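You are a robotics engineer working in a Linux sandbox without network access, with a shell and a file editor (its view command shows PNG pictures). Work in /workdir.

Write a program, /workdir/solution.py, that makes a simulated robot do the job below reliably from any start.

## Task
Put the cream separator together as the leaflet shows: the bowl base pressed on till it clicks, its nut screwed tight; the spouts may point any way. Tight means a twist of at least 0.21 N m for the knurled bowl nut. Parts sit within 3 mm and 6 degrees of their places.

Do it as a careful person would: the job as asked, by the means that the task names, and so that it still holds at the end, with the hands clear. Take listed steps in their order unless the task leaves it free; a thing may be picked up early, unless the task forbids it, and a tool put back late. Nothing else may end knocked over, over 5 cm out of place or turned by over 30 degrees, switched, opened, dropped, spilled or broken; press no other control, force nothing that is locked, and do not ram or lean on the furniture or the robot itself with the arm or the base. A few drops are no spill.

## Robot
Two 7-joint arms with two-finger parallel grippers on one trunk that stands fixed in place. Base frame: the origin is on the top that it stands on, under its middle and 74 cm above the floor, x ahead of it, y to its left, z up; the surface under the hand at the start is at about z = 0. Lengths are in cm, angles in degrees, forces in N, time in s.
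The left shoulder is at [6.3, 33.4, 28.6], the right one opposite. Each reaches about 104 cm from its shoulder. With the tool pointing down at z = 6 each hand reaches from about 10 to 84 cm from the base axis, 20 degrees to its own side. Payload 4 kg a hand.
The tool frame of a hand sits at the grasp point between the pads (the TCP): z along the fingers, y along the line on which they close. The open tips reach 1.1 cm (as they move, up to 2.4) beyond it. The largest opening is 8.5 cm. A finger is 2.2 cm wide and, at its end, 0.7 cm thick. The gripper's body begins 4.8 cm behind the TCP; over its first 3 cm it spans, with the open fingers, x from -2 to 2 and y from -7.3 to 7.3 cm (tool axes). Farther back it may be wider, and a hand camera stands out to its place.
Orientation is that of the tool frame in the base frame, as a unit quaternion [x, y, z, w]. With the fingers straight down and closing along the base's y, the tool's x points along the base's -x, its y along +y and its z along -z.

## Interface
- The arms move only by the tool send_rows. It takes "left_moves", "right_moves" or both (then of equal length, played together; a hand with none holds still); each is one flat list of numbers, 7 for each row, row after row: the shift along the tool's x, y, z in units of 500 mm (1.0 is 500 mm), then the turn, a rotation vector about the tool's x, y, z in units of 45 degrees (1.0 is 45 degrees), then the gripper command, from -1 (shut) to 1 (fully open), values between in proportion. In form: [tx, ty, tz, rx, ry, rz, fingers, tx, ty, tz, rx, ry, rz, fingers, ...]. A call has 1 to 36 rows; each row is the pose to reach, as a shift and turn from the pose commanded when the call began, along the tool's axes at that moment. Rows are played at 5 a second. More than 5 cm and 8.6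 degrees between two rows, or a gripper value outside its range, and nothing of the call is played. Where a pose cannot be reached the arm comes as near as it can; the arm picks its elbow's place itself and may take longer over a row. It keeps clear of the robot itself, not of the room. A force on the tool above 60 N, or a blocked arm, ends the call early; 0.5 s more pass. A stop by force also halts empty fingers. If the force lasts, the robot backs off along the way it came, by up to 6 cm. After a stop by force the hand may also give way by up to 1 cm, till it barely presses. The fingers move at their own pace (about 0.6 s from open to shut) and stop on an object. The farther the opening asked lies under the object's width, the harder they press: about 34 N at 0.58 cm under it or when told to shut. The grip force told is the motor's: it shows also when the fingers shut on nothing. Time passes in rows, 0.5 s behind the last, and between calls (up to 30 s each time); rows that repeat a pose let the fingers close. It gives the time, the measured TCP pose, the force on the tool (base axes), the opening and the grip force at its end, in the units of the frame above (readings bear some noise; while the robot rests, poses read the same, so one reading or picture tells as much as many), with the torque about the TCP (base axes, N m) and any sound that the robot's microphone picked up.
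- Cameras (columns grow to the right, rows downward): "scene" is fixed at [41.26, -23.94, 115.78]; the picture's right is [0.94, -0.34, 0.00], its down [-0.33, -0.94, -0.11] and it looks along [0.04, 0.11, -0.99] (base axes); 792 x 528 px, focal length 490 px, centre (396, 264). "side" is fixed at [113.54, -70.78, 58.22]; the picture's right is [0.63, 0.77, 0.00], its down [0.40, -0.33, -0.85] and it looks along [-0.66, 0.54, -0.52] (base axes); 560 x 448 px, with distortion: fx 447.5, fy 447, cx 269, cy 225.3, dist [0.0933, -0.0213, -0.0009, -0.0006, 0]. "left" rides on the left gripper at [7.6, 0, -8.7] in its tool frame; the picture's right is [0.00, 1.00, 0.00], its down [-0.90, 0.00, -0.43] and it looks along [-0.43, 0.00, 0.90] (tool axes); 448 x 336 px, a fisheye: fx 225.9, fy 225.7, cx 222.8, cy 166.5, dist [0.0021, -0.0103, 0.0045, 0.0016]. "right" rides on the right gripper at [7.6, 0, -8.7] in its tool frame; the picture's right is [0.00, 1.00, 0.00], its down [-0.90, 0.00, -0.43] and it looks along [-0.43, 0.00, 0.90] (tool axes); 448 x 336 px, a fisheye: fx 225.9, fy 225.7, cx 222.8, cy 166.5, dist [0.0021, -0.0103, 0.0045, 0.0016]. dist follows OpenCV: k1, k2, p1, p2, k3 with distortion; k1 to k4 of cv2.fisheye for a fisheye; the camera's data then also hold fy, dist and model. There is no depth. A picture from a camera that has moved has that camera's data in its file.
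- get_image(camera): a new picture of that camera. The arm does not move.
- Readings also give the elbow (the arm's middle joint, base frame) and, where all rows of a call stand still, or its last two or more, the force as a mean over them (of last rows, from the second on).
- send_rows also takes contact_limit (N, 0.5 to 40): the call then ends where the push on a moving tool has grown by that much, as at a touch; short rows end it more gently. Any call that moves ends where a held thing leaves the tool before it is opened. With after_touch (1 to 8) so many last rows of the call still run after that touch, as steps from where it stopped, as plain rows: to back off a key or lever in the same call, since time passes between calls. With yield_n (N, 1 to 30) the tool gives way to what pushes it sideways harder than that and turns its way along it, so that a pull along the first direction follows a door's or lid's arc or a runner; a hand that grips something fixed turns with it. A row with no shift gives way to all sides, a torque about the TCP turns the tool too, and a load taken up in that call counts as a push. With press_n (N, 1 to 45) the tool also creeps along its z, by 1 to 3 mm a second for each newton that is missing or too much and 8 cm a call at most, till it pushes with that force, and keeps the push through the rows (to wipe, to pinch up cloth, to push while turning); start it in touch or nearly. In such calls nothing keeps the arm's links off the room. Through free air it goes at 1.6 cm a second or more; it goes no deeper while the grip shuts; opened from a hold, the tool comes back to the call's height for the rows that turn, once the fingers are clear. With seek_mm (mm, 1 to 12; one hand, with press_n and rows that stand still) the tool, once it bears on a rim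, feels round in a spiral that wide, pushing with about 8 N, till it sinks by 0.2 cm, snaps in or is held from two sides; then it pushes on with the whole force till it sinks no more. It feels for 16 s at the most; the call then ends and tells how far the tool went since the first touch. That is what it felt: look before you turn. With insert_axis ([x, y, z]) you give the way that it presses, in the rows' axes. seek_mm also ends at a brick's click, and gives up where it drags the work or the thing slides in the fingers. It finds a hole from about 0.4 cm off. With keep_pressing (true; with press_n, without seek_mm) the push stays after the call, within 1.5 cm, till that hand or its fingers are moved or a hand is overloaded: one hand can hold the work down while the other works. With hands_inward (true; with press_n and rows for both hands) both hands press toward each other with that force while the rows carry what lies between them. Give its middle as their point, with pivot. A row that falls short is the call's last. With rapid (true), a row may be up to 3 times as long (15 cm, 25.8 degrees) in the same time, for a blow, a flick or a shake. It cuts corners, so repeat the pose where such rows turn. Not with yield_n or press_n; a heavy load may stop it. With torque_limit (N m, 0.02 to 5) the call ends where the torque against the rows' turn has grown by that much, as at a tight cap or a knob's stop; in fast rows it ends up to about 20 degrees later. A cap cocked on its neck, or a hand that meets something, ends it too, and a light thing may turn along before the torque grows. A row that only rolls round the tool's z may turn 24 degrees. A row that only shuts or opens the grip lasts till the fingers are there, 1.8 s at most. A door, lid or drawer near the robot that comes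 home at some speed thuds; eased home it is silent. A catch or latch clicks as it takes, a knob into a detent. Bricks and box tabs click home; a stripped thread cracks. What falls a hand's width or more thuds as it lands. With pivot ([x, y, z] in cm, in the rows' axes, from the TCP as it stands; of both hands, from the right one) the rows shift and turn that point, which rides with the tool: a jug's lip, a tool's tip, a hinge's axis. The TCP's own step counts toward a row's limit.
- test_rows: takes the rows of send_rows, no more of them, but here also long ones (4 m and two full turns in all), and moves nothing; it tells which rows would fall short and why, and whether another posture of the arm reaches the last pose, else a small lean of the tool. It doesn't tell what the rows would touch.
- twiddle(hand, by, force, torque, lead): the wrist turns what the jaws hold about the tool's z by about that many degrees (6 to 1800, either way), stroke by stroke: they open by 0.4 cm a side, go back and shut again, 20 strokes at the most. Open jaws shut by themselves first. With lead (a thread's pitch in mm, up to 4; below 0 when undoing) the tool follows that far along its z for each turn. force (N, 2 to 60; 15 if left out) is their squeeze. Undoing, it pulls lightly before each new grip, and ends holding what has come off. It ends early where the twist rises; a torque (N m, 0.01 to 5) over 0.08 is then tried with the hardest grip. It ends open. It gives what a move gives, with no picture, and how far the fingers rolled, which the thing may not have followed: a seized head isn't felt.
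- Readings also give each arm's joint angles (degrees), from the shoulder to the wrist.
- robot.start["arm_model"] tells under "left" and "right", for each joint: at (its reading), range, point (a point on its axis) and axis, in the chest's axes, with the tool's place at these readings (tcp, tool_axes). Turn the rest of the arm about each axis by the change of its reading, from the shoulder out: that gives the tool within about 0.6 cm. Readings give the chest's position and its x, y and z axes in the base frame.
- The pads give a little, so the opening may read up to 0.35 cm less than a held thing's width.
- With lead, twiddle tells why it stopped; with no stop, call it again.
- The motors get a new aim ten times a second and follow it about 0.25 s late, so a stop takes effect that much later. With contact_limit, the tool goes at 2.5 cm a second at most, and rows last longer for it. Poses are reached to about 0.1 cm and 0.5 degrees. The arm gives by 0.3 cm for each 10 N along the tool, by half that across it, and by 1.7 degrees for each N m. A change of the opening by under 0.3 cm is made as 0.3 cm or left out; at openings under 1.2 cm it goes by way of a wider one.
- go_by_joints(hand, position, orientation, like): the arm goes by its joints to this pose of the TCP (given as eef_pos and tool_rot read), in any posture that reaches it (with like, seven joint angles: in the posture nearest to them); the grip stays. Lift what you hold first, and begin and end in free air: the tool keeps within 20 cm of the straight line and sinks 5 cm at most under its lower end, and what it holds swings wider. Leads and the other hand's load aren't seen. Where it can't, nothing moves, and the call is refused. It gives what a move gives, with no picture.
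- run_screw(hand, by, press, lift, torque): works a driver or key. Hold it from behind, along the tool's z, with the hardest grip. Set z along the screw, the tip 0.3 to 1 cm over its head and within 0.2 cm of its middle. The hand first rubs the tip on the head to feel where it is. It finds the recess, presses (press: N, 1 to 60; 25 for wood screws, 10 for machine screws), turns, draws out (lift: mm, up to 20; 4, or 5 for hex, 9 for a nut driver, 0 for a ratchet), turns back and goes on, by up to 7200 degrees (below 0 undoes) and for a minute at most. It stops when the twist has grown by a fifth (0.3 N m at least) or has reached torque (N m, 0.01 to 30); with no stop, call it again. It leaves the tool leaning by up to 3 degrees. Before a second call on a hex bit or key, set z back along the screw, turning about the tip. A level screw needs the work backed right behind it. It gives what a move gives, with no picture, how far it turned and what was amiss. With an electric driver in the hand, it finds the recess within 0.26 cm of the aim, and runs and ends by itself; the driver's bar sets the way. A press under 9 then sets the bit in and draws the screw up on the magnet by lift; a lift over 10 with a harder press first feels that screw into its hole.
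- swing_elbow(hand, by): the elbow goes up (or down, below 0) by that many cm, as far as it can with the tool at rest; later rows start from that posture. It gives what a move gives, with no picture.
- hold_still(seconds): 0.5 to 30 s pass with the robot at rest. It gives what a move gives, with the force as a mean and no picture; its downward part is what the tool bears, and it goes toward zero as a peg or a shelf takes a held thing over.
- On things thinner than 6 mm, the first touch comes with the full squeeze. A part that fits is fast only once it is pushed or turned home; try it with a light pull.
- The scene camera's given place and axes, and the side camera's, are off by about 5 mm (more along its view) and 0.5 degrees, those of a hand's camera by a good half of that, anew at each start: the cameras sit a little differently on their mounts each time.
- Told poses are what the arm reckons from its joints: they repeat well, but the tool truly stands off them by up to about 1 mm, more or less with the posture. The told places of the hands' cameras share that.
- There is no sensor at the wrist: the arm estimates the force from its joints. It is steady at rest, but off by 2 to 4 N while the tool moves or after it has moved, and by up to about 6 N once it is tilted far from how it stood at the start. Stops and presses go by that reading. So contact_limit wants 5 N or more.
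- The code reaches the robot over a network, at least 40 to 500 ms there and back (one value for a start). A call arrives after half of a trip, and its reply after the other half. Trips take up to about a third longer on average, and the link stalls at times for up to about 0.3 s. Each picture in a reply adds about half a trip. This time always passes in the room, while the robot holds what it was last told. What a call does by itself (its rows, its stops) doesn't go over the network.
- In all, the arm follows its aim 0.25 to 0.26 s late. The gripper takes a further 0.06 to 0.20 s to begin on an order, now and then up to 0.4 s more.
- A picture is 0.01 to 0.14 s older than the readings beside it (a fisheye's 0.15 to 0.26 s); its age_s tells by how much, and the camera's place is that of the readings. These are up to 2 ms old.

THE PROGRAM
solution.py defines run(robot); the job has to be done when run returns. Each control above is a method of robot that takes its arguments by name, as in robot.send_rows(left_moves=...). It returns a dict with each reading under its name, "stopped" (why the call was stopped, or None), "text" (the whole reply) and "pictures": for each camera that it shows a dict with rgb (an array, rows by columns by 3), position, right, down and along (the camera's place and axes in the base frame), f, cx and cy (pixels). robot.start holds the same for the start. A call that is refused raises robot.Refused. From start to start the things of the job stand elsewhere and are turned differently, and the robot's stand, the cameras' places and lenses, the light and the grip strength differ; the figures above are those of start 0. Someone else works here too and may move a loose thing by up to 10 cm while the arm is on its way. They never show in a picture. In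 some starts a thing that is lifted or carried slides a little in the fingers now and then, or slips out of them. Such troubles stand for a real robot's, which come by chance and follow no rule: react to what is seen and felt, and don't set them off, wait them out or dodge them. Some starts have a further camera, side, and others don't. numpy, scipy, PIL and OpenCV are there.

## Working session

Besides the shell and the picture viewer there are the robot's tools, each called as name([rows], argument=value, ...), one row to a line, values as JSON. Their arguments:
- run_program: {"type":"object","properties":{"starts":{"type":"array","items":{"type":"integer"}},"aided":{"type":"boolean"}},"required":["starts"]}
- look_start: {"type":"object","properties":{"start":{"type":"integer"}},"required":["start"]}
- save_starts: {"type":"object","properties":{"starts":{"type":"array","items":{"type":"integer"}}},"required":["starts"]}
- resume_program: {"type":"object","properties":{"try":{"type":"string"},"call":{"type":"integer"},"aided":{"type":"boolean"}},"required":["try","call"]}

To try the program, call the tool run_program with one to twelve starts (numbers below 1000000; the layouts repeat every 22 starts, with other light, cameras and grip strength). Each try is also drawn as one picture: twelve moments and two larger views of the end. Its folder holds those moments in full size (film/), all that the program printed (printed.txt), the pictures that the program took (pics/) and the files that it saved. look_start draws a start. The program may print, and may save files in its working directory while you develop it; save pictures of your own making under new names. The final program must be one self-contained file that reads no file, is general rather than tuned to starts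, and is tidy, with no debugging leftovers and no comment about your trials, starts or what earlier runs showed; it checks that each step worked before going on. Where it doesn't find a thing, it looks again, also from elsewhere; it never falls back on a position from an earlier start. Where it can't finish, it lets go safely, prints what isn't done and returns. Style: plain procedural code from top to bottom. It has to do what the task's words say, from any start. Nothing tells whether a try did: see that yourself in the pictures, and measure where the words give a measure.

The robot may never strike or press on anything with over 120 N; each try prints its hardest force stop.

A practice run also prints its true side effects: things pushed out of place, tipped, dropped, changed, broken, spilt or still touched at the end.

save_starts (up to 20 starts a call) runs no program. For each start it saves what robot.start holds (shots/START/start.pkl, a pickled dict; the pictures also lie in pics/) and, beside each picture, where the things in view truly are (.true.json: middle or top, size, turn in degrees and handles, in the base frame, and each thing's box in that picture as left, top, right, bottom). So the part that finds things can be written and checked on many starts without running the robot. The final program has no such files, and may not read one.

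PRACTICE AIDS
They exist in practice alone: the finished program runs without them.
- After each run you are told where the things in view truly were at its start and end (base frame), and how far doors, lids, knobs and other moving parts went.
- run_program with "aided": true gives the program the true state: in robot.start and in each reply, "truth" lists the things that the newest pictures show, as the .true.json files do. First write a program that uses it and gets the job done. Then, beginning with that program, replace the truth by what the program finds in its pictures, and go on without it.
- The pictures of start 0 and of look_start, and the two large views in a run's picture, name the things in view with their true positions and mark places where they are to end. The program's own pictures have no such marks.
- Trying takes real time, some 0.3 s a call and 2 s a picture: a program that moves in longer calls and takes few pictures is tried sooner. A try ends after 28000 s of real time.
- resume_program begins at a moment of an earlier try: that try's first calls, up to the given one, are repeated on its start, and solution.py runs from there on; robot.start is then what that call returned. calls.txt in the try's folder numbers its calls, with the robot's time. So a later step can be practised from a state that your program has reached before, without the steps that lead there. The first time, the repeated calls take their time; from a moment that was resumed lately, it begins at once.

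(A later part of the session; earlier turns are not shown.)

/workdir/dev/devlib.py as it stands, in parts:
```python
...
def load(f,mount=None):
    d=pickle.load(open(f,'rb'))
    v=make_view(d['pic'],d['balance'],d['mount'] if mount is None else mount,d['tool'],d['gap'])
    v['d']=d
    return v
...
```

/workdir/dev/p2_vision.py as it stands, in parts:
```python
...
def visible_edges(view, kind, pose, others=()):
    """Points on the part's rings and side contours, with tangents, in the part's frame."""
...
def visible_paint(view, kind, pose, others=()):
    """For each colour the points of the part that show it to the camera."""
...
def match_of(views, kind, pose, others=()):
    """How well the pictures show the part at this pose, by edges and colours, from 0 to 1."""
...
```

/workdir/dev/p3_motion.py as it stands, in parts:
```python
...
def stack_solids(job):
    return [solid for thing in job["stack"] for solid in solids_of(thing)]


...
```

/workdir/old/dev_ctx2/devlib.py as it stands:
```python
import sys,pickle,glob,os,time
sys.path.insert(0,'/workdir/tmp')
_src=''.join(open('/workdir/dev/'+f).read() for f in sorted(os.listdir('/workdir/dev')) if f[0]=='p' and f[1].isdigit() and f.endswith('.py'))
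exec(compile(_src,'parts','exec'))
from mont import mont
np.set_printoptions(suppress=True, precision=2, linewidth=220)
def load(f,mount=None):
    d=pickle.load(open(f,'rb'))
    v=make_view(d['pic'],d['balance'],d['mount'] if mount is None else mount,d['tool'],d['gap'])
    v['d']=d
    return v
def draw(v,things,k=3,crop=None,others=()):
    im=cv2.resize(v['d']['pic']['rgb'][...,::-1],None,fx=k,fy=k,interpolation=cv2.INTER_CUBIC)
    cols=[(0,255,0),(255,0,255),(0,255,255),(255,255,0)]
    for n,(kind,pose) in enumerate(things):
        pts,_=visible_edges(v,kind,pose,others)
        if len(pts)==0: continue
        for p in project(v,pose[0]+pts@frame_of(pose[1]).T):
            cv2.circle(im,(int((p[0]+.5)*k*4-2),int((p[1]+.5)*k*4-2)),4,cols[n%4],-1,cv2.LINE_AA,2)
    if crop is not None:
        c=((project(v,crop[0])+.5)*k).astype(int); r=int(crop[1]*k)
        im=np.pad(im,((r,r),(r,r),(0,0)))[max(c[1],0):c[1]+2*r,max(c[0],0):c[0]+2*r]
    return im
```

run_program(starts=[150,151,152,153,154,155,156,157,158,159], aided=true)

```text
start 150: the program ran to its end; ended at 591 s after 163 calls; force stops 0; side effects: none; picture: runs/027_start150/film.png
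truly, at the start (base frame, cm): bowl distributor middle [28.5, -54.7, 3.0], turned 86.0 degrees; bowl disc middle [54.3, -67.8, 3.5], turned 90.0 degrees; bowl disc middle [54.3, -60.3, 3.5], turned 90.0 degrees; bowl disc middle [54.3, -52.8, 3.5], turned 90.0 degrees; bowl disc middle [54.3, -45.3, 3.5], turned 90.0 degrees; bowl disc middle [46.7, -67.8, 3.5], turned 90.0 degrees; bowl disc middle [46.7, -60.3, 3.5], turned 90.0 degrees; bowl disc middle [46.7, -52.8, 3.5], turned 90.0 degrees; necked disc middle [38.3, -64.1, 1.7], turned 86.0 degrees; bowl hood middle [32.3, -76.0, 3.9], turned 72.0 degrees; skim milk spout middle [54.9, -17.8, 3.7], turned -100.0 degrees; cream spout middle [50.2, 7.2, 2.4], turned -98.0 degrees; float chamber middle [25.4, -17.0, 1.7], turned 68.0 degrees; milk float middle [52.2, -35.9, 1.2], turned 108.0 degrees; milk tank middle [30.9, 6.3, 3.6], turned 97.0 degrees; tap plug middle [46.7, -45.3, 5.1], turned 90.0 degrees
truly, at the end (base frame, cm): bowl distributor middle [41.0, -30.0, 10.7], turned 135.0 degrees; bowl disc middle [54.3, -67.8, 3.5], turned 90.0 degrees; bowl disc middle [54.3, -60.3, 3.5], turned 90.0 degrees; bowl disc middle [54.3, -52.8, 3.5], turned 90.0 degrees; bowl disc middle [54.3, -45.3, 3.5], turned 90.0 degrees; bowl disc middle [46.7, -67.8, 3.5], turned 90.0 degrees; bowl disc middle [46.7, -60.3, 3.5], turned 90.0 degrees; bowl disc middle [46.7, -52.8, 3.5], turned 90.0 degrees; necked disc middle [38.3, -64.1, 1.7], turned 86.0 degrees; bowl hood middle [32.3, -76.0, 3.9], turned 72.0 degrees; skim milk spout middle [54.9, -17.8, 3.7], turned -100.0 degrees; cream spout middle [50.2, 7.2, 2.4], turned -98.0 degrees; float chamber middle [25.4, -17.0, 1.7], turned 68.0 degrees; milk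 float middle [52.2, -35.9, 1.2], turned 108.0 degrees; milk tank middle [30.9, 6.3, 3.6], turned 97.0 degrees; tap plug middle [46.7, -45.3, 5.1], turned 90.0 degrees
Not done, still to be fitted: disc, disc, disc, disc, disc, disc, disc, necked disc, hood, nut, skim spout, cream spout, float chamber, float, tank, tap plug

start 151: the program ran to its end; ended at 318 s after 129 calls; force stops 0; side effects: none; picture: runs/027_start151/film.png
truly, at the start (base frame, cm): bowl distributor middle [51.2, -33.9, 3.0], turned 126.0 degrees; bowl disc middle [79.2, -30.7, 3.5], turned 135.0 degrees; bowl disc middle [73.9, -25.4, 3.5], turned 135.0 degrees; bowl disc middle [68.6, -20.1, 3.5], turned 135.0 degrees; bowl disc middle [63.3, -14.8, 3.5], turned 135.0 degrees; bowl disc middle [73.9, -36.1, 3.5], turned 135.0 degrees; bowl disc middle [68.6, -30.8, 3.5], turned 135.0 degrees; bowl disc middle [63.3, -25.5, 3.5], turned 135.0 degrees; necked disc middle [55.0, -42.7, 1.7], turned 129.0 degrees; bowl hood middle [69.2, -46.9, 3.9], turned 136.0 degrees; skim milk spout middle [44.3, 2.9, 3.7], turned -58.0 degrees; cream spout middle [27.7, 19.7, 2.4], turned -43.0 degrees; float chamber middle [25.9, -3.8, 1.7], turned 107.0 degrees; milk float middle [54.2, -8.5, 1.2], turned 141.0 degrees; milk tank middle [13.4, 9.4, 3.6], turned 141.0 degrees; tap plug middle [58.0, -20.2, 5.1], turned 135.0 degrees
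truly, at the end (base frame, cm): bowl distributor middle [43.1, -13.5, 10.7], turned 154.0 degrees; bowl disc middle [79.2, -30.7, 3.5], turned 135.0 degrees; bowl disc middle [73.9, -25.4, 3.5], turned 135.0 degrees; bowl disc middle [68.6, -20.1, 3.5], turned 135.0 degrees; bowl disc middle [63.3, -14.8, 3.5], turned 135.0 degrees; bowl disc middle [73.9, -36.1, 3.5], turned 135.0 degrees; bowl disc middle [68.6, -30.8, 3.5], turned 135.0 degrees; bowl disc middle [63.3, -25.5, 3.5], turned 135.0 degrees; necked disc middle [55.0, -42.7, 1.7], turned 129.0 degrees; bowl hood middle [69.2, -46.9, 3.9], turned 136.0 degrees; skim milk spout middle [44.3, 2.9, 3.7], turned -58.0 degrees; cream spout middle [27.7, 19.7, 2.4], turned -43.0 degrees; float chamber middle [25.9, -3.8, 1.7], turned 107.0 degrees; milk float middle [54.2, -8.5, 1.2], turned 141.0 degrees; milk tank middle [13.4, 9.4, 3.6], turned 141.0 degrees; tap plug middle [58.0, -20.2, 5.1], turned 135.0 degrees
Not done, still to be fitted: disc, disc, disc, disc, disc, disc, disc, necked disc, hood, nut, skim spout, cream spout, float chamber, float, tank, tap plug

start 152: the program ran to its end; ended at 235 s after 115 calls; force stops 0; side effects: none; picture: runs/027_start152/film.png
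truly, at the start (base frame, cm): bowl distributor middle [35.8, -52.7, 3.0], turned 109.0 degrees; bowl disc middle [54.3, -67.8, 3.5], turned 90.0 degrees; bowl disc middle [54.3, -60.3, 3.5], turned 90.0 degrees; bowl disc middle [54.3, -52.8, 3.5], turned 90.0 degrees; bowl disc middle [54.3, -45.3, 3.5], turned 90.0 degrees; bowl disc middle [46.7, -67.8, 3.5], turned 90.0 degrees; bowl disc middle [46.7, -60.3, 3.5], turned 90.0 degrees; bowl disc middle [46.7, -52.8, 3.5], turned 90.0 degrees; necked disc middle [26.5, -54.5, 1.7], turned 100.0 degrees; bowl hood middle [30.2, -73.4, 3.9], turned 81.0 degrees; skim milk spout middle [54.3, -18.8, 3.7], turned -97.0 degrees; cream spout middle [51.1, 7.4, 2.4], turned -52.0 degrees; float chamber middle [28.1, -15.7, 1.7], turned 107.0 degrees; milk float middle [51.6, -33.8, 1.2], turned 91.0 degrees; milk tank middle [28.7, 6.3, 3.6], turned 90.0 degrees; tap plug middle [46.7, -45.3, 5.1], turned 90.0 degrees
truly, at the end (base frame, cm): bowl distributor middle [41.0, -30.0, 10.7], turned 149.0 degrees; bowl disc middle [54.3, -67.8, 3.5], turned 90.0 degrees; bowl disc middle [54.3, -60.3, 3.5], turned 90.0 degrees; bowl disc middle [54.3, -52.8, 3.5], turned 90.0 degrees; bowl disc middle [54.3, -45.3, 3.5], turned 90.0 degrees; bowl disc middle [46.7, -67.8, 3.5], turned 90.0 degrees; bowl disc middle [46.7, -60.3, 3.5], turned 90.0 degrees; bowl disc middle [46.7, -52.8, 3.5], turned 90.0 degrees; necked disc middle [26.5, -54.5, 1.7], turned 100.0 degrees; bowl hood middle [30.2, -73.4, 3.9], turned 81.0 degrees; skim milk spout middle [54.3, -18.8, 3.7], turned -97.0 degrees; cream spout middle [51.1, 7.4, 2.4], turned -52.0 degrees; float chamber middle [28.1, -15.7, 1.7], turned 107.0 degrees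; milk float middle [51.6, -33.8, 1.2], turned 91.0 degrees; milk tank middle [28.7, 6.3, 3.6], turned 90.0 degrees; tap plug middle [46.7, -45.3, 5.1], turned 90.0 degrees
Not done, still to be fitted: disc, disc, disc, disc, disc, disc, disc, necked disc, hood, nut, skim spout, cream spout, float chamber, float, tank, tap plug

start 153: the program ran to its end; ended at 329 s after 131 calls; force stops 0; side effects: none; picture: runs/027_start153/film.png
truly, at the start (base frame, cm): bowl distributor middle [35.2, 17.1, 3.0], turned 60.0 degrees; bowl disc middle [54.3, -7.8, 3.5], turned 90.0 degrees; bowl disc middle [54.3, -0.3, 3.5], turned 90.0 degrees; bowl disc middle [54.3, 7.2, 3.5], turned 90.0 degrees; bowl disc middle [54.3, 14.7, 3.5], turned 90.0 degrees; bowl disc middle [46.7, -7.8, 3.5], turned 90.0 degrees; bowl disc middle [46.7, -0.3, 3.5], turned 90.0 degrees; bowl disc middle [46.7, 7.2, 3.5], turned 90.0 degrees; necked disc middle [34.0, -2.7, 1.7], turned 98.0 degrees; bowl hood middle [31.4, -12.9, 3.9], turned 92.0 degrees; skim milk spout middle [53.2, 41.2, 3.7], turned -99.0 degrees; cream spout middle [53.4, 65.5, 2.4], turned -75.0 degrees; float chamber middle [34.4, 45.8, 1.7], turned 113.0 degrees; milk float middle [51.7, 25.1, 1.2], turned 66.0 degrees; milk tank middle [28.3, 65.5, 3.6], turned 67.0 degrees; tap plug middle [46.7, 14.7, 5.1], turned 90.0 degrees
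truly, at the end (base frame, cm): bowl distributor middle [41.0, 30.0, 10.7], turned 84.0 degrees; bowl disc middle [54.3, -7.8, 3.5], turned 90.0 degrees; bowl disc middle [54.3, -0.3, 3.5], turned 90.0 degrees; bowl disc middle [54.3, 7.2, 3.5], turned 90.0 degrees; bowl disc middle [54.3, 14.7, 3.5], turned 90.0 degrees; bowl disc middle [46.7, -7.8, 3.5], turned 90.0 degrees; bowl disc middle [46.7, -0.3, 3.5], turned 90.0 degrees; bowl disc middle [46.7, 7.2, 3.5], turned 90.0 degrees; necked disc middle [34.0, -2.7, 1.7], turned 98.0 degrees; bowl hood middle [31.4, -12.9, 3.9], turned 92.0 degrees; skim milk spout middle [53.2, 41.2, 3.7], turned -99.0 degrees; cream spout middle [53.4, 65.5, 2.4], turned -75.0 degrees; float chamber middle [34.4, 45.8, 1.7], turned 113.0 degrees; milk float middle [51.7, 25.1, 1.2], turned 66.0 degrees; milk tank middle [28.3, 65.5, 3.6], turned 67.0 degrees; tap plug middle [46.7, 14.7, 5.1], turned 90.0 degrees
Not done, still to be fitted: disc, disc, disc, disc, disc, disc, disc, necked disc, hood, nut, skim spout, cream spout, float chamber, float, tank, tap plug

start 154: the program ran to its end; ended at 320 s after 129 calls; force stops 0; side effects: none; picture: runs/027_start154/film.png
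truly, at the start (base frame, cm): bowl distributor middle [55.3, -34.8, 3.0], turned 139.0 degrees; bowl disc middle [79.2, -30.7, 3.5], turned 135.0 degrees; bowl disc middle [73.9, -25.4, 3.5], turned 135.0 degrees; bowl disc middle [68.6, -20.1, 3.5], turned 135.0 degrees; bowl disc middle [63.3, -14.8, 3.5], turned 135.0 degrees; bowl disc middle [73.9, -36.1, 3.5], turned 135.0 degrees; bowl disc middle [68.6, -30.8, 3.5], turned 135.0 degrees; bowl disc middle [63.3, -25.5, 3.5], turned 135.0 degrees; necked disc middle [61.1, -40.5, 1.7], turned 148.0 degrees; bowl hood middle [72.5, -48.3, 3.9], turned 142.0 degrees; skim milk spout middle [44.8, 4.3, 3.7], turned -51.0 degrees; cream spout middle [26.9, 21.4, 2.4], turned -48.0 degrees; float chamber middle [25.1, -5.0, 1.7], turned 129.0 degrees; milk float middle [55.6, -10.7, 1.2], turned 139.0 degrees; milk tank middle [13.6, 9.5, 3.6], turned 146.0 degrees; tap plug middle [58.0, -20.2, 5.1], turned 135.0 degrees
truly, at the end (base frame, cm): bowl distributor middle [43.1, -13.4, 10.7], turned 170.0 degrees; bowl disc middle [79.2, -30.7, 3.5], turned 135.0 degrees; bowl disc middle [73.9, -25.4, 3.5], turned 135.0 degrees; bowl disc middle [68.6, -20.1, 3.5], turned 135.0 degrees; bowl disc middle [63.3, -14.8, 3.5], turned 135.0 degrees; bowl disc middle [73.9, -36.1, 3.5], turned 135.0 degrees; bowl disc middle [68.6, -30.8, 3.5], turned 135.0 degrees; bowl disc middle [63.3, -25.5, 3.5], turned 135.0 degrees; necked disc middle [61.1, -40.5, 1.7], turned 148.0 degrees; bowl hood middle [72.5, -48.3, 3.9], turned 142.0 degrees; skim milk spout middle [44.8, 4.3, 3.7], turned -51.0 degrees; cream spout middle [26.9, 21.4, 2.4], turned -48.0 degrees; float chamber middle [25.1, -5.0, 1.7], turned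 129.0 degrees; milk float middle [55.6, -10.7, 1.2], turned 139.0 degrees; milk tank middle [13.6, 9.5, 3.6], turned 146.0 degrees; tap plug middle [58.0, -20.2, 5.1], turned 135.0 degrees
Not done, still to be fitted: disc, disc, disc, disc, disc, disc, disc, necked disc, hood, nut, skim spout, cream spout, float chamber, float, tank, tap plug

start 155: the program ran to its end; ended at 312 s after 129 calls; force stops 0; side effects: none; picture: runs/027_start155/film.png
truly, at the start (base frame, cm): bowl distributor middle [38.4, -13.9, 3.0], turned 84.0 degrees; bowl disc middle [54.3, -27.7, 3.5], turned 90.0 degrees; bowl disc middle [54.3, -20.2, 3.5], turned 90.0 degrees; bowl disc middle [54.3, -12.7, 3.5], turned 90.0 degrees; bowl disc middle [54.3, -5.2, 3.5], turned 90.0 degrees; bowl disc middle [46.7, -27.7, 3.5], turned 90.0 degrees; bowl disc middle [46.7, -20.2, 3.5], turned 90.0 degrees; bowl disc middle [46.7, -12.7, 3.5], turned 90.0 degrees; necked disc middle [34.8, -25.3, 1.7], turned 69.0 degrees; bowl hood middle [28.8, -35.2, 3.9], turned 114.0 degrees; skim milk spout middle [54.8, 18.4, 3.7], turned -103.0 degrees; cream spout middle [51.5, 47.0, 2.4], turned -94.0 degrees; float chamber middle [34.4, 26.7, 1.7], turned 61.0 degrees; milk float middle [51.2, 4.0, 1.2], turned 90.0 degrees; milk tank middle [29.2, 46.1, 3.6], turned 95.0 degrees; tap plug middle [46.7, -5.2, 5.1], turned 90.0 degrees
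truly, at the end (base frame, cm): bowl distributor middle [41.0, 10.0, 10.7], turned 104.0 degrees; bowl disc middle [54.3, -27.7, 3.5], turned 90.0 degrees; bowl disc middle [54.3, -20.2, 3.5], turned 90.0 degrees; bowl disc middle [54.3, -12.7, 3.5], turned 90.0 degrees; bowl disc middle [54.3, -5.2, 3.5], turned 90.0 degrees; bowl disc middle [46.7, -27.7, 3.5], turned 90.0 degrees; bowl disc middle [46.7, -20.2, 3.5], turned 90.0 degrees; bowl disc middle [46.7, -12.7, 3.5], turned 90.0 degrees; necked disc middle [34.8, -25.3, 1.7], turned 69.0 degrees; bowl hood middle [28.8, -35.2, 3.9], turned 114.0 degrees; skim milk spout middle [54.8, 18.4, 3.7], turned -103.0 degrees; cream spout middle [51.5, 47.0, 2.4], turned -94.0 degrees; float chamber middle [34.4, 26.7, 1.7], turned 61.0 degrees; milk float middle [51.2, 4.0, 1.2], turned 90.0 degrees; milk tank middle [29.2, 46.1, 3.6], turned 95.0 degrees; tap plug middle [46.7, -5.2, 5.1], turned 90.0 degrees
Not done, still to be fitted: disc, disc, disc, disc, disc, disc, disc, necked disc, hood, nut, skim spout, cream spout, float chamber, float, tank, tap plug

start 156: the program ran to its end; ended at 946 s after 408 calls; force stops 0; side effects: none; picture: runs/027_start156/film.png
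truly, at the start (base frame, cm): bowl distributor middle [30.3, -44.8, 3.0], turned 89.0 degrees; bowl disc middle [49.3, -62.8, 3.5], turned 90.0 degrees; bowl disc middle [49.3, -55.3, 3.5], turned 90.0 degrees; bowl disc middle [49.3, -47.8, 3.5], turned 90.0 degrees; bowl disc middle [49.3, -40.3, 3.5], turned 90.0 degrees; bowl disc middle [41.7, -62.8, 3.5], turned 90.0 degrees; bowl disc middle [41.7, -55.3, 3.5], turned 90.0 degrees; bowl disc middle [41.7, -47.8, 3.5], turned 90.0 degrees; necked disc middle [29.0, -57.0, 1.7], turned 95.0 degrees; bowl hood middle [32.7, -66.0, 3.9], turned 93.0 degrees; skim milk spout middle [49.6, -13.6, 3.7], turned -103.0 degrees; cream spout middle [45.4, 7.6, 2.4], turned -94.0 degrees; float chamber middle [26.3, -12.0, 1.7], turned 106.0 degrees; milk float middle [45.4, -32.5, 1.2], turned 90.0 degrees; milk tank middle [23.0, 12.0, 3.6], turned 83.0 degrees; tap plug middle [41.7, -40.3, 5.1], turned 90.0 degrees
truly, at the end (base frame, cm): bowl distributor middle [36.0, -25.0, 10.7], turned 80.0 degrees; bowl disc middle [36.0, -25.0, 11.8], turned 143.0 degrees; bowl disc middle [36.1, -25.0, 10.8], turned 152.0 degrees; bowl disc middle [36.0, -25.0, 9.8], turned 149.0 degrees; bowl disc middle [36.0, -25.0, 8.8], turned 155.0 degrees; bowl disc middle [36.1, -25.0, 11.3], turned 148.0 degrees; bowl disc middle [36.0, -25.0, 10.3], turned 151.0 degrees; bowl disc middle [36.0, -25.0, 9.3], turned 65.0 degrees; necked disc middle [36.0, -25.0, 13.0], turned 168.0 degrees; bowl hood middle [36.0, -25.0, 11.6], turned 167.0 degrees; skim milk spout middle [49.6, -13.6, 3.7], turned -103.0 degrees; cream spout middle [45.4, 7.6, 2.4], turned -94.0 degrees; float chamber middle [26.3, -12.0, 1.7], turned 106.0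 degrees; milk float middle [45.4, -32.5, 1.2], turned 90.0 degrees; milk tank middle [23.0, 12.0, 3.6], turned 83.0 degrees; tap plug middle [41.7, -40.3, 5.1], turned 90.0 degrees
Not done, still to be fitted: skim spout, cream spout, float chamber, float, tank, tap plug

start 157: the program ran to its end; ended at 1105 s after 456 calls; force stops 0; side effects: none; picture: runs/027_start157/film.png
truly, at the start (base frame, cm): bowl distributor middle [37.1, -4.5, 3.0], turned 80.0 degrees; bowl disc middle [54.3, -17.7, 3.5], turned 90.0 degrees; bowl disc middle [54.3, -10.2, 3.5], turned 90.0 degrees; bowl disc middle [54.3, -2.7, 3.5], turned 90.0 degrees; bowl disc middle [54.3, 4.8, 3.5], turned 90.0 degrees; bowl disc middle [46.7, -17.7, 3.5], turned 90.0 degrees; bowl disc middle [46.7, -10.2, 3.5], turned 90.0 degrees; bowl disc middle [46.7, -2.7, 3.5], turned 90.0 degrees; necked disc middle [33.7, -12.6, 1.7], turned 93.0 degrees; bowl hood middle [32.1, -25.7, 3.9], turned 58.0 degrees; skim milk spout middle [52.9, 31.1, 3.7], turned -102.0 degrees; cream spout middle [46.3, 56.4, 2.4], turned -67.0 degrees; float chamber middle [31.8, 35.8, 1.7], turned 58.0 degrees; milk float middle [50.8, 13.4, 1.2], turned 83.0 degrees; milk tank middle [26.6, 55.2, 3.6], turned 94.0 degrees; tap plug middle [46.7, 4.8, 5.1], turned 90.0 degrees
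truly, at the end (base frame, cm): bowl distributor middle [41.0, 20.0, 10.7], turned 142.0 degrees; bowl disc middle [41.0, 20.0, 11.8], turned 112.0 degrees; bowl disc middle [41.0, 20.0, 10.8], turned 117.0 degrees; bowl disc middle [41.0, 20.0, 9.8], turned 116.0 degrees; bowl disc middle [41.1, 19.9, 8.8], turned 113.0 degrees; bowl disc middle [41.0, 20.0, 11.3], turned 116.0 degrees; bowl disc middle [41.0, 20.0, 10.3], turned 111.0 degrees; bowl disc middle [41.0, 20.0, 9.3], turned 116.0 degrees; necked disc middle [41.0, 20.0, 13.0], turned 146.0 degrees; bowl hood middle [41.0, 20.0, 11.6], turned 104.0 degrees; skim milk spout middle [52.9, 31.1, 3.7], turned -102.0 degrees; cream spout middle [46.3, 56.4, 2.4], turned -67.0 degrees; float chamber middle [31.8, 35.8, 1.7], turned 58.0 degrees; milk float middle [50.8, 13.4, 1.2], turned 83.0 degrees; milk tank middle [26.6, 55.2, 3.6], turned 94.0 degrees; tap plug middle [46.7, 4.8, 5.1], turned 90.0 degrees
Not done, still to be fitted: skim spout, cream spout, float chamber, float, tank, tap plug

start 158: the program ran to its end; ended at 1040 s after 442 calls; force stops 0; side effects: none; picture: runs/027_start158/film.png
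truly, at the start (base frame, cm): bowl distributor middle [55.5, -35.7, 3.0], turned 123.0 degrees; bowl disc middle [79.2, -30.7, 3.5], turned 135.0 degrees; bowl disc middle [73.9, -25.4, 3.5], turned 135.0 degrees; bowl disc middle [68.6, -20.1, 3.5], turned 135.0 degrees; bowl disc middle [63.3, -14.8, 3.5], turned 135.0 degrees; bowl disc middle [73.9, -36.1, 3.5], turned 135.0 degrees; bowl disc middle [68.6, -30.8, 3.5], turned 135.0 degrees; bowl disc middle [63.3, -25.5, 3.5], turned 135.0 degrees; necked disc middle [62.0, -41.1, 1.7], turned 159.0 degrees; bowl hood middle [76.9, -46.5, 3.9], turned 113.0 degrees; skim milk spout middle [44.9, 2.8, 3.7], turned -45.0 degrees; cream spout middle [30.8, 16.5, 2.4], turned -45.0 degrees; float chamber middle [26.2, -3.8, 1.7], turned 132.0 degrees; milk float middle [53.6, -9.0, 1.2], turned 135.0 degrees; milk tank middle [13.2, 10.4, 3.6], turned 137.0 degrees; tap plug middle [57.9, -20.2, 5.1], turned 135.0 degrees
truly, at the end (base frame, cm): bowl distributor middle [43.2, -13.4, 10.7], turned -78.0 degrees; bowl disc middle [43.1, -13.4, 11.8], turned 166.0 degrees; bowl disc middle [43.2, -13.4, 10.8], turned 166.0 degrees; bowl disc middle [43.2, -13.4, 9.8], turned 172.0 degrees; bowl disc middle [43.2, -13.4, 8.8], turned 168.0 degrees; bowl disc middle [43.1, -13.4, 11.3], turned 153.0 degrees; bowl disc middle [43.2, -13.4, 10.3], turned 166.0 degrees; bowl disc middle [43.2, -13.4, 9.3], turned 162.0 degrees; necked disc middle [43.1, -13.4, 13.0], turned -157.0 degrees; bowl hood middle [43.1, -13.5, 11.6], turned 151.0 degrees; skim milk spout middle [44.9, 2.8, 3.7], turned -45.0 degrees; cream spout middle [30.8, 16.5, 2.4], turned -45.0 degrees; float chamber middle [26.2, -3.8, 1.7],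 turned 132.0 degrees; milk float middle [53.6, -9.0, 1.2], turned 135.0 degrees; milk tank middle [13.2, 10.4, 3.6], turned 137.0 degrees; tap plug middle [58.7, -20.2, 5.3], turned 135.0 degrees
Not done, still to be fitted: skim spout, cream spout, float chamber, float, tank, tap plug

start 159: the program ran to its end; ended at 872 s after 386 calls; force stops 0; side effects: sep hood on the floor; picture: runs/027_start159/film.png
truly, at the start (base frame, cm): bowl distributor middle [30.8, -55.3, 3.0], turned 100.0 degrees; bowl disc middle [54.3, -67.7, 3.5], turned 90.0 degrees; bowl disc middle [54.3, -60.2, 3.5], turned 90.0 degrees; bowl disc middle [54.3, -52.7, 3.5], turned 90.0 degrees; bowl disc middle [54.3, -45.2, 3.5], turned 90.0 degrees; bowl disc middle [46.7, -67.7, 3.5], turned 90.0 degrees; bowl disc middle [46.7, -60.2, 3.5], turned 90.0 degrees; bowl disc middle [46.7, -52.7, 3.5], turned 90.0 degrees; necked disc middle [32.6, -63.2, 1.7], turned 91.0 degrees; bowl hood middle [35.4, -74.5, 3.9], turned 62.0 degrees; skim milk spout middle [53.2, -17.3, 3.7], turned -98.0 degrees; cream spout middle [55.3, 3.8, 2.4], turned -84.0 degrees; float chamber middle [23.1, -23.9, 1.7], turned 70.0 degrees; milk float middle [52.1, -35.2, 1.2], turned 93.0 degrees; milk tank middle [31.1, 4.4, 3.6], turned 99.0 degrees; tap plug middle [46.7, -45.2, 5.1], turned 90.0 degrees
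truly, at the end (base frame, cm): bowl distributor middle [41.1, -30.0, 10.7], turned 158.0 degrees; bowl disc middle [41.0, -30.1, 11.8], turned 130.0 degrees; bowl disc middle [41.0, -30.0, 10.8], turned 157.0 degrees; bowl disc middle [41.0, -30.0, 9.8], turned 139.0 degrees; bowl disc middle [41.0, -30.0, 8.8], turned 52.0 degrees; bowl disc middle [41.0, -30.0, 11.3], turned 139.0 degrees; bowl disc middle [41.0, -30.0, 10.3], turned 140.0 degrees; bowl disc middle [41.0, -30.0, 9.3], turned 51.0 degrees; necked disc middle [41.0, -30.1, 13.0], turned -134.0 degrees; bowl hood middle [172.6, -35.1, -70.6], turned 42.0 degrees; skim milk spout middle [53.2, -17.3, 3.7], turned -98.0 degrees; cream spout middle [55.3, 3.8, 2.4], turned -84.0 degrees; float chamber middle [23.1, -23.9, 1.7], turned 70.0 degrees; milk float middle [52.1, -35.2, 1.2], turned 93.0 degrees; milk tank middle [31.1, 4.4, 3.6], turned 99.0 degrees; tap plug middle [46.7, -45.2, 5.1], turned 90.0 degrees
Not done, still to be fitted: hood, nut, skim spout, cream spout, float chamber, float, tank, tap plug
```

```bash
cd /workdir && cat > tmp/t39.py <<'EOF'
exec(open('/workdir/dev/devlib.py').read())
fs=sorted(glob.glob('/workdir/runs/026_start144/v*'))
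def show(fs,pose,kind='tap plug'):
    vs=[load(f) for f in fs]; pose=tuple(map(np.array,pose)); d=vs[0]['d']; job=dict(stack=d['stack'],loose=d['loose']); oth=stack_solids(job)
    print([(len(visible_edges(v,kind,pose,oth)[0]),round(match_of([v],kind,pose,oth),2),{c:len(s) for c,s in visible_paint(v,kind,pose,oth).items()}) for v in vs])
show(fs[3:6],([41.48,-9.94,20.65],[-.14,-.05,.99]))
show(fs[3:6],([49.8,-8.12,1.05],[-.36,-.93,0]))
EOF
python3 tmp/t39.py; for s in 150 151 152 153 154 155 156 157 158 159; do echo -n "$s: "; grep "^== fit.* [1-9]$\|passing\|SHORT\|REFUSED\|LOST" runs/027_start$s/log.txt | sed 's/== fit //; s/plan .*passing.*/P/; s/ *SHORT.*/SHORT/' | uniq | tr '\n' ';'; echo; done
```

```text
[(27, 0.83, {'pale brass': 8}), (0, 0.0, {}), (0, 0.0, {})]
[(136, 0.44, {'pale brass': 23, 'slate': 8}), (124, 0.58, {'pale brass': 14, 'slate': 7}), (135, 0.55, {'pale brass': 22, 'slate': 8})]
150: base 1;P;base 2;P;SHORT;
151: base 1;P;SHORT;
152: base 1;SHORT;
153: base 1;P;SHORT;
154: base 1;P;SHORT;
155: base 1;P;SHORT;
156: SHORT;base 1;P;SHORT;distributor 1;necked disc 1;hood 1;
157: base 1;P;SHORT;distributor 1;necked disc 1;hood 1;
158: base 1;P;SHORT;distributor 1;necked disc 1;hood 1;P;
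159: base 1;P;SHORT;necked disc 1;P;hood 1;LOST hood;
```

```bash
cd /workdir; ls; ls dev; cat dev/final.sh; cat dev/build.sh; wc -l dev/p*.py
```

```text
dev
old
pics
runs
shots
solution.py
start0
tmp
build.sh
cam.py
devlib.py
e0.py
e1.py
e2.py
e3.py
e4.py
e5.py
e6.py
e7.py
final.sh
fit0.py
geo.py
instr.py
lib0.py
p1_head.py
p2_vision.py
p3_motion.py
p4_finding.py
p5_job.py
plan.py
rep_det.py
sift_cal.py
test_det.py
#!/bin/sh
cd /workdir; cat dev/p[0-9]_*.py | grep -v "^ *log(" > ${1:-solution.py}; python3 -c "import ast,sys;ast.parse(open(sys.argv[1]).read())" ${1:-solution.py}
#!/bin/sh
cd /workdir; cat dev/p[0-9]_*.py dev/instr.py dev/$1 > solution.py; python3 -c "import ast;ast.parse(open('/workdir/solution.py').read())"
  157 dev/p1_head.py
  519 dev/p2_vision.py
  276 dev/p3_motion.py
  335 dev/p4_finding.py
  517 dev/p5_job.py
    4 dev/plan.py
 1808 total
```

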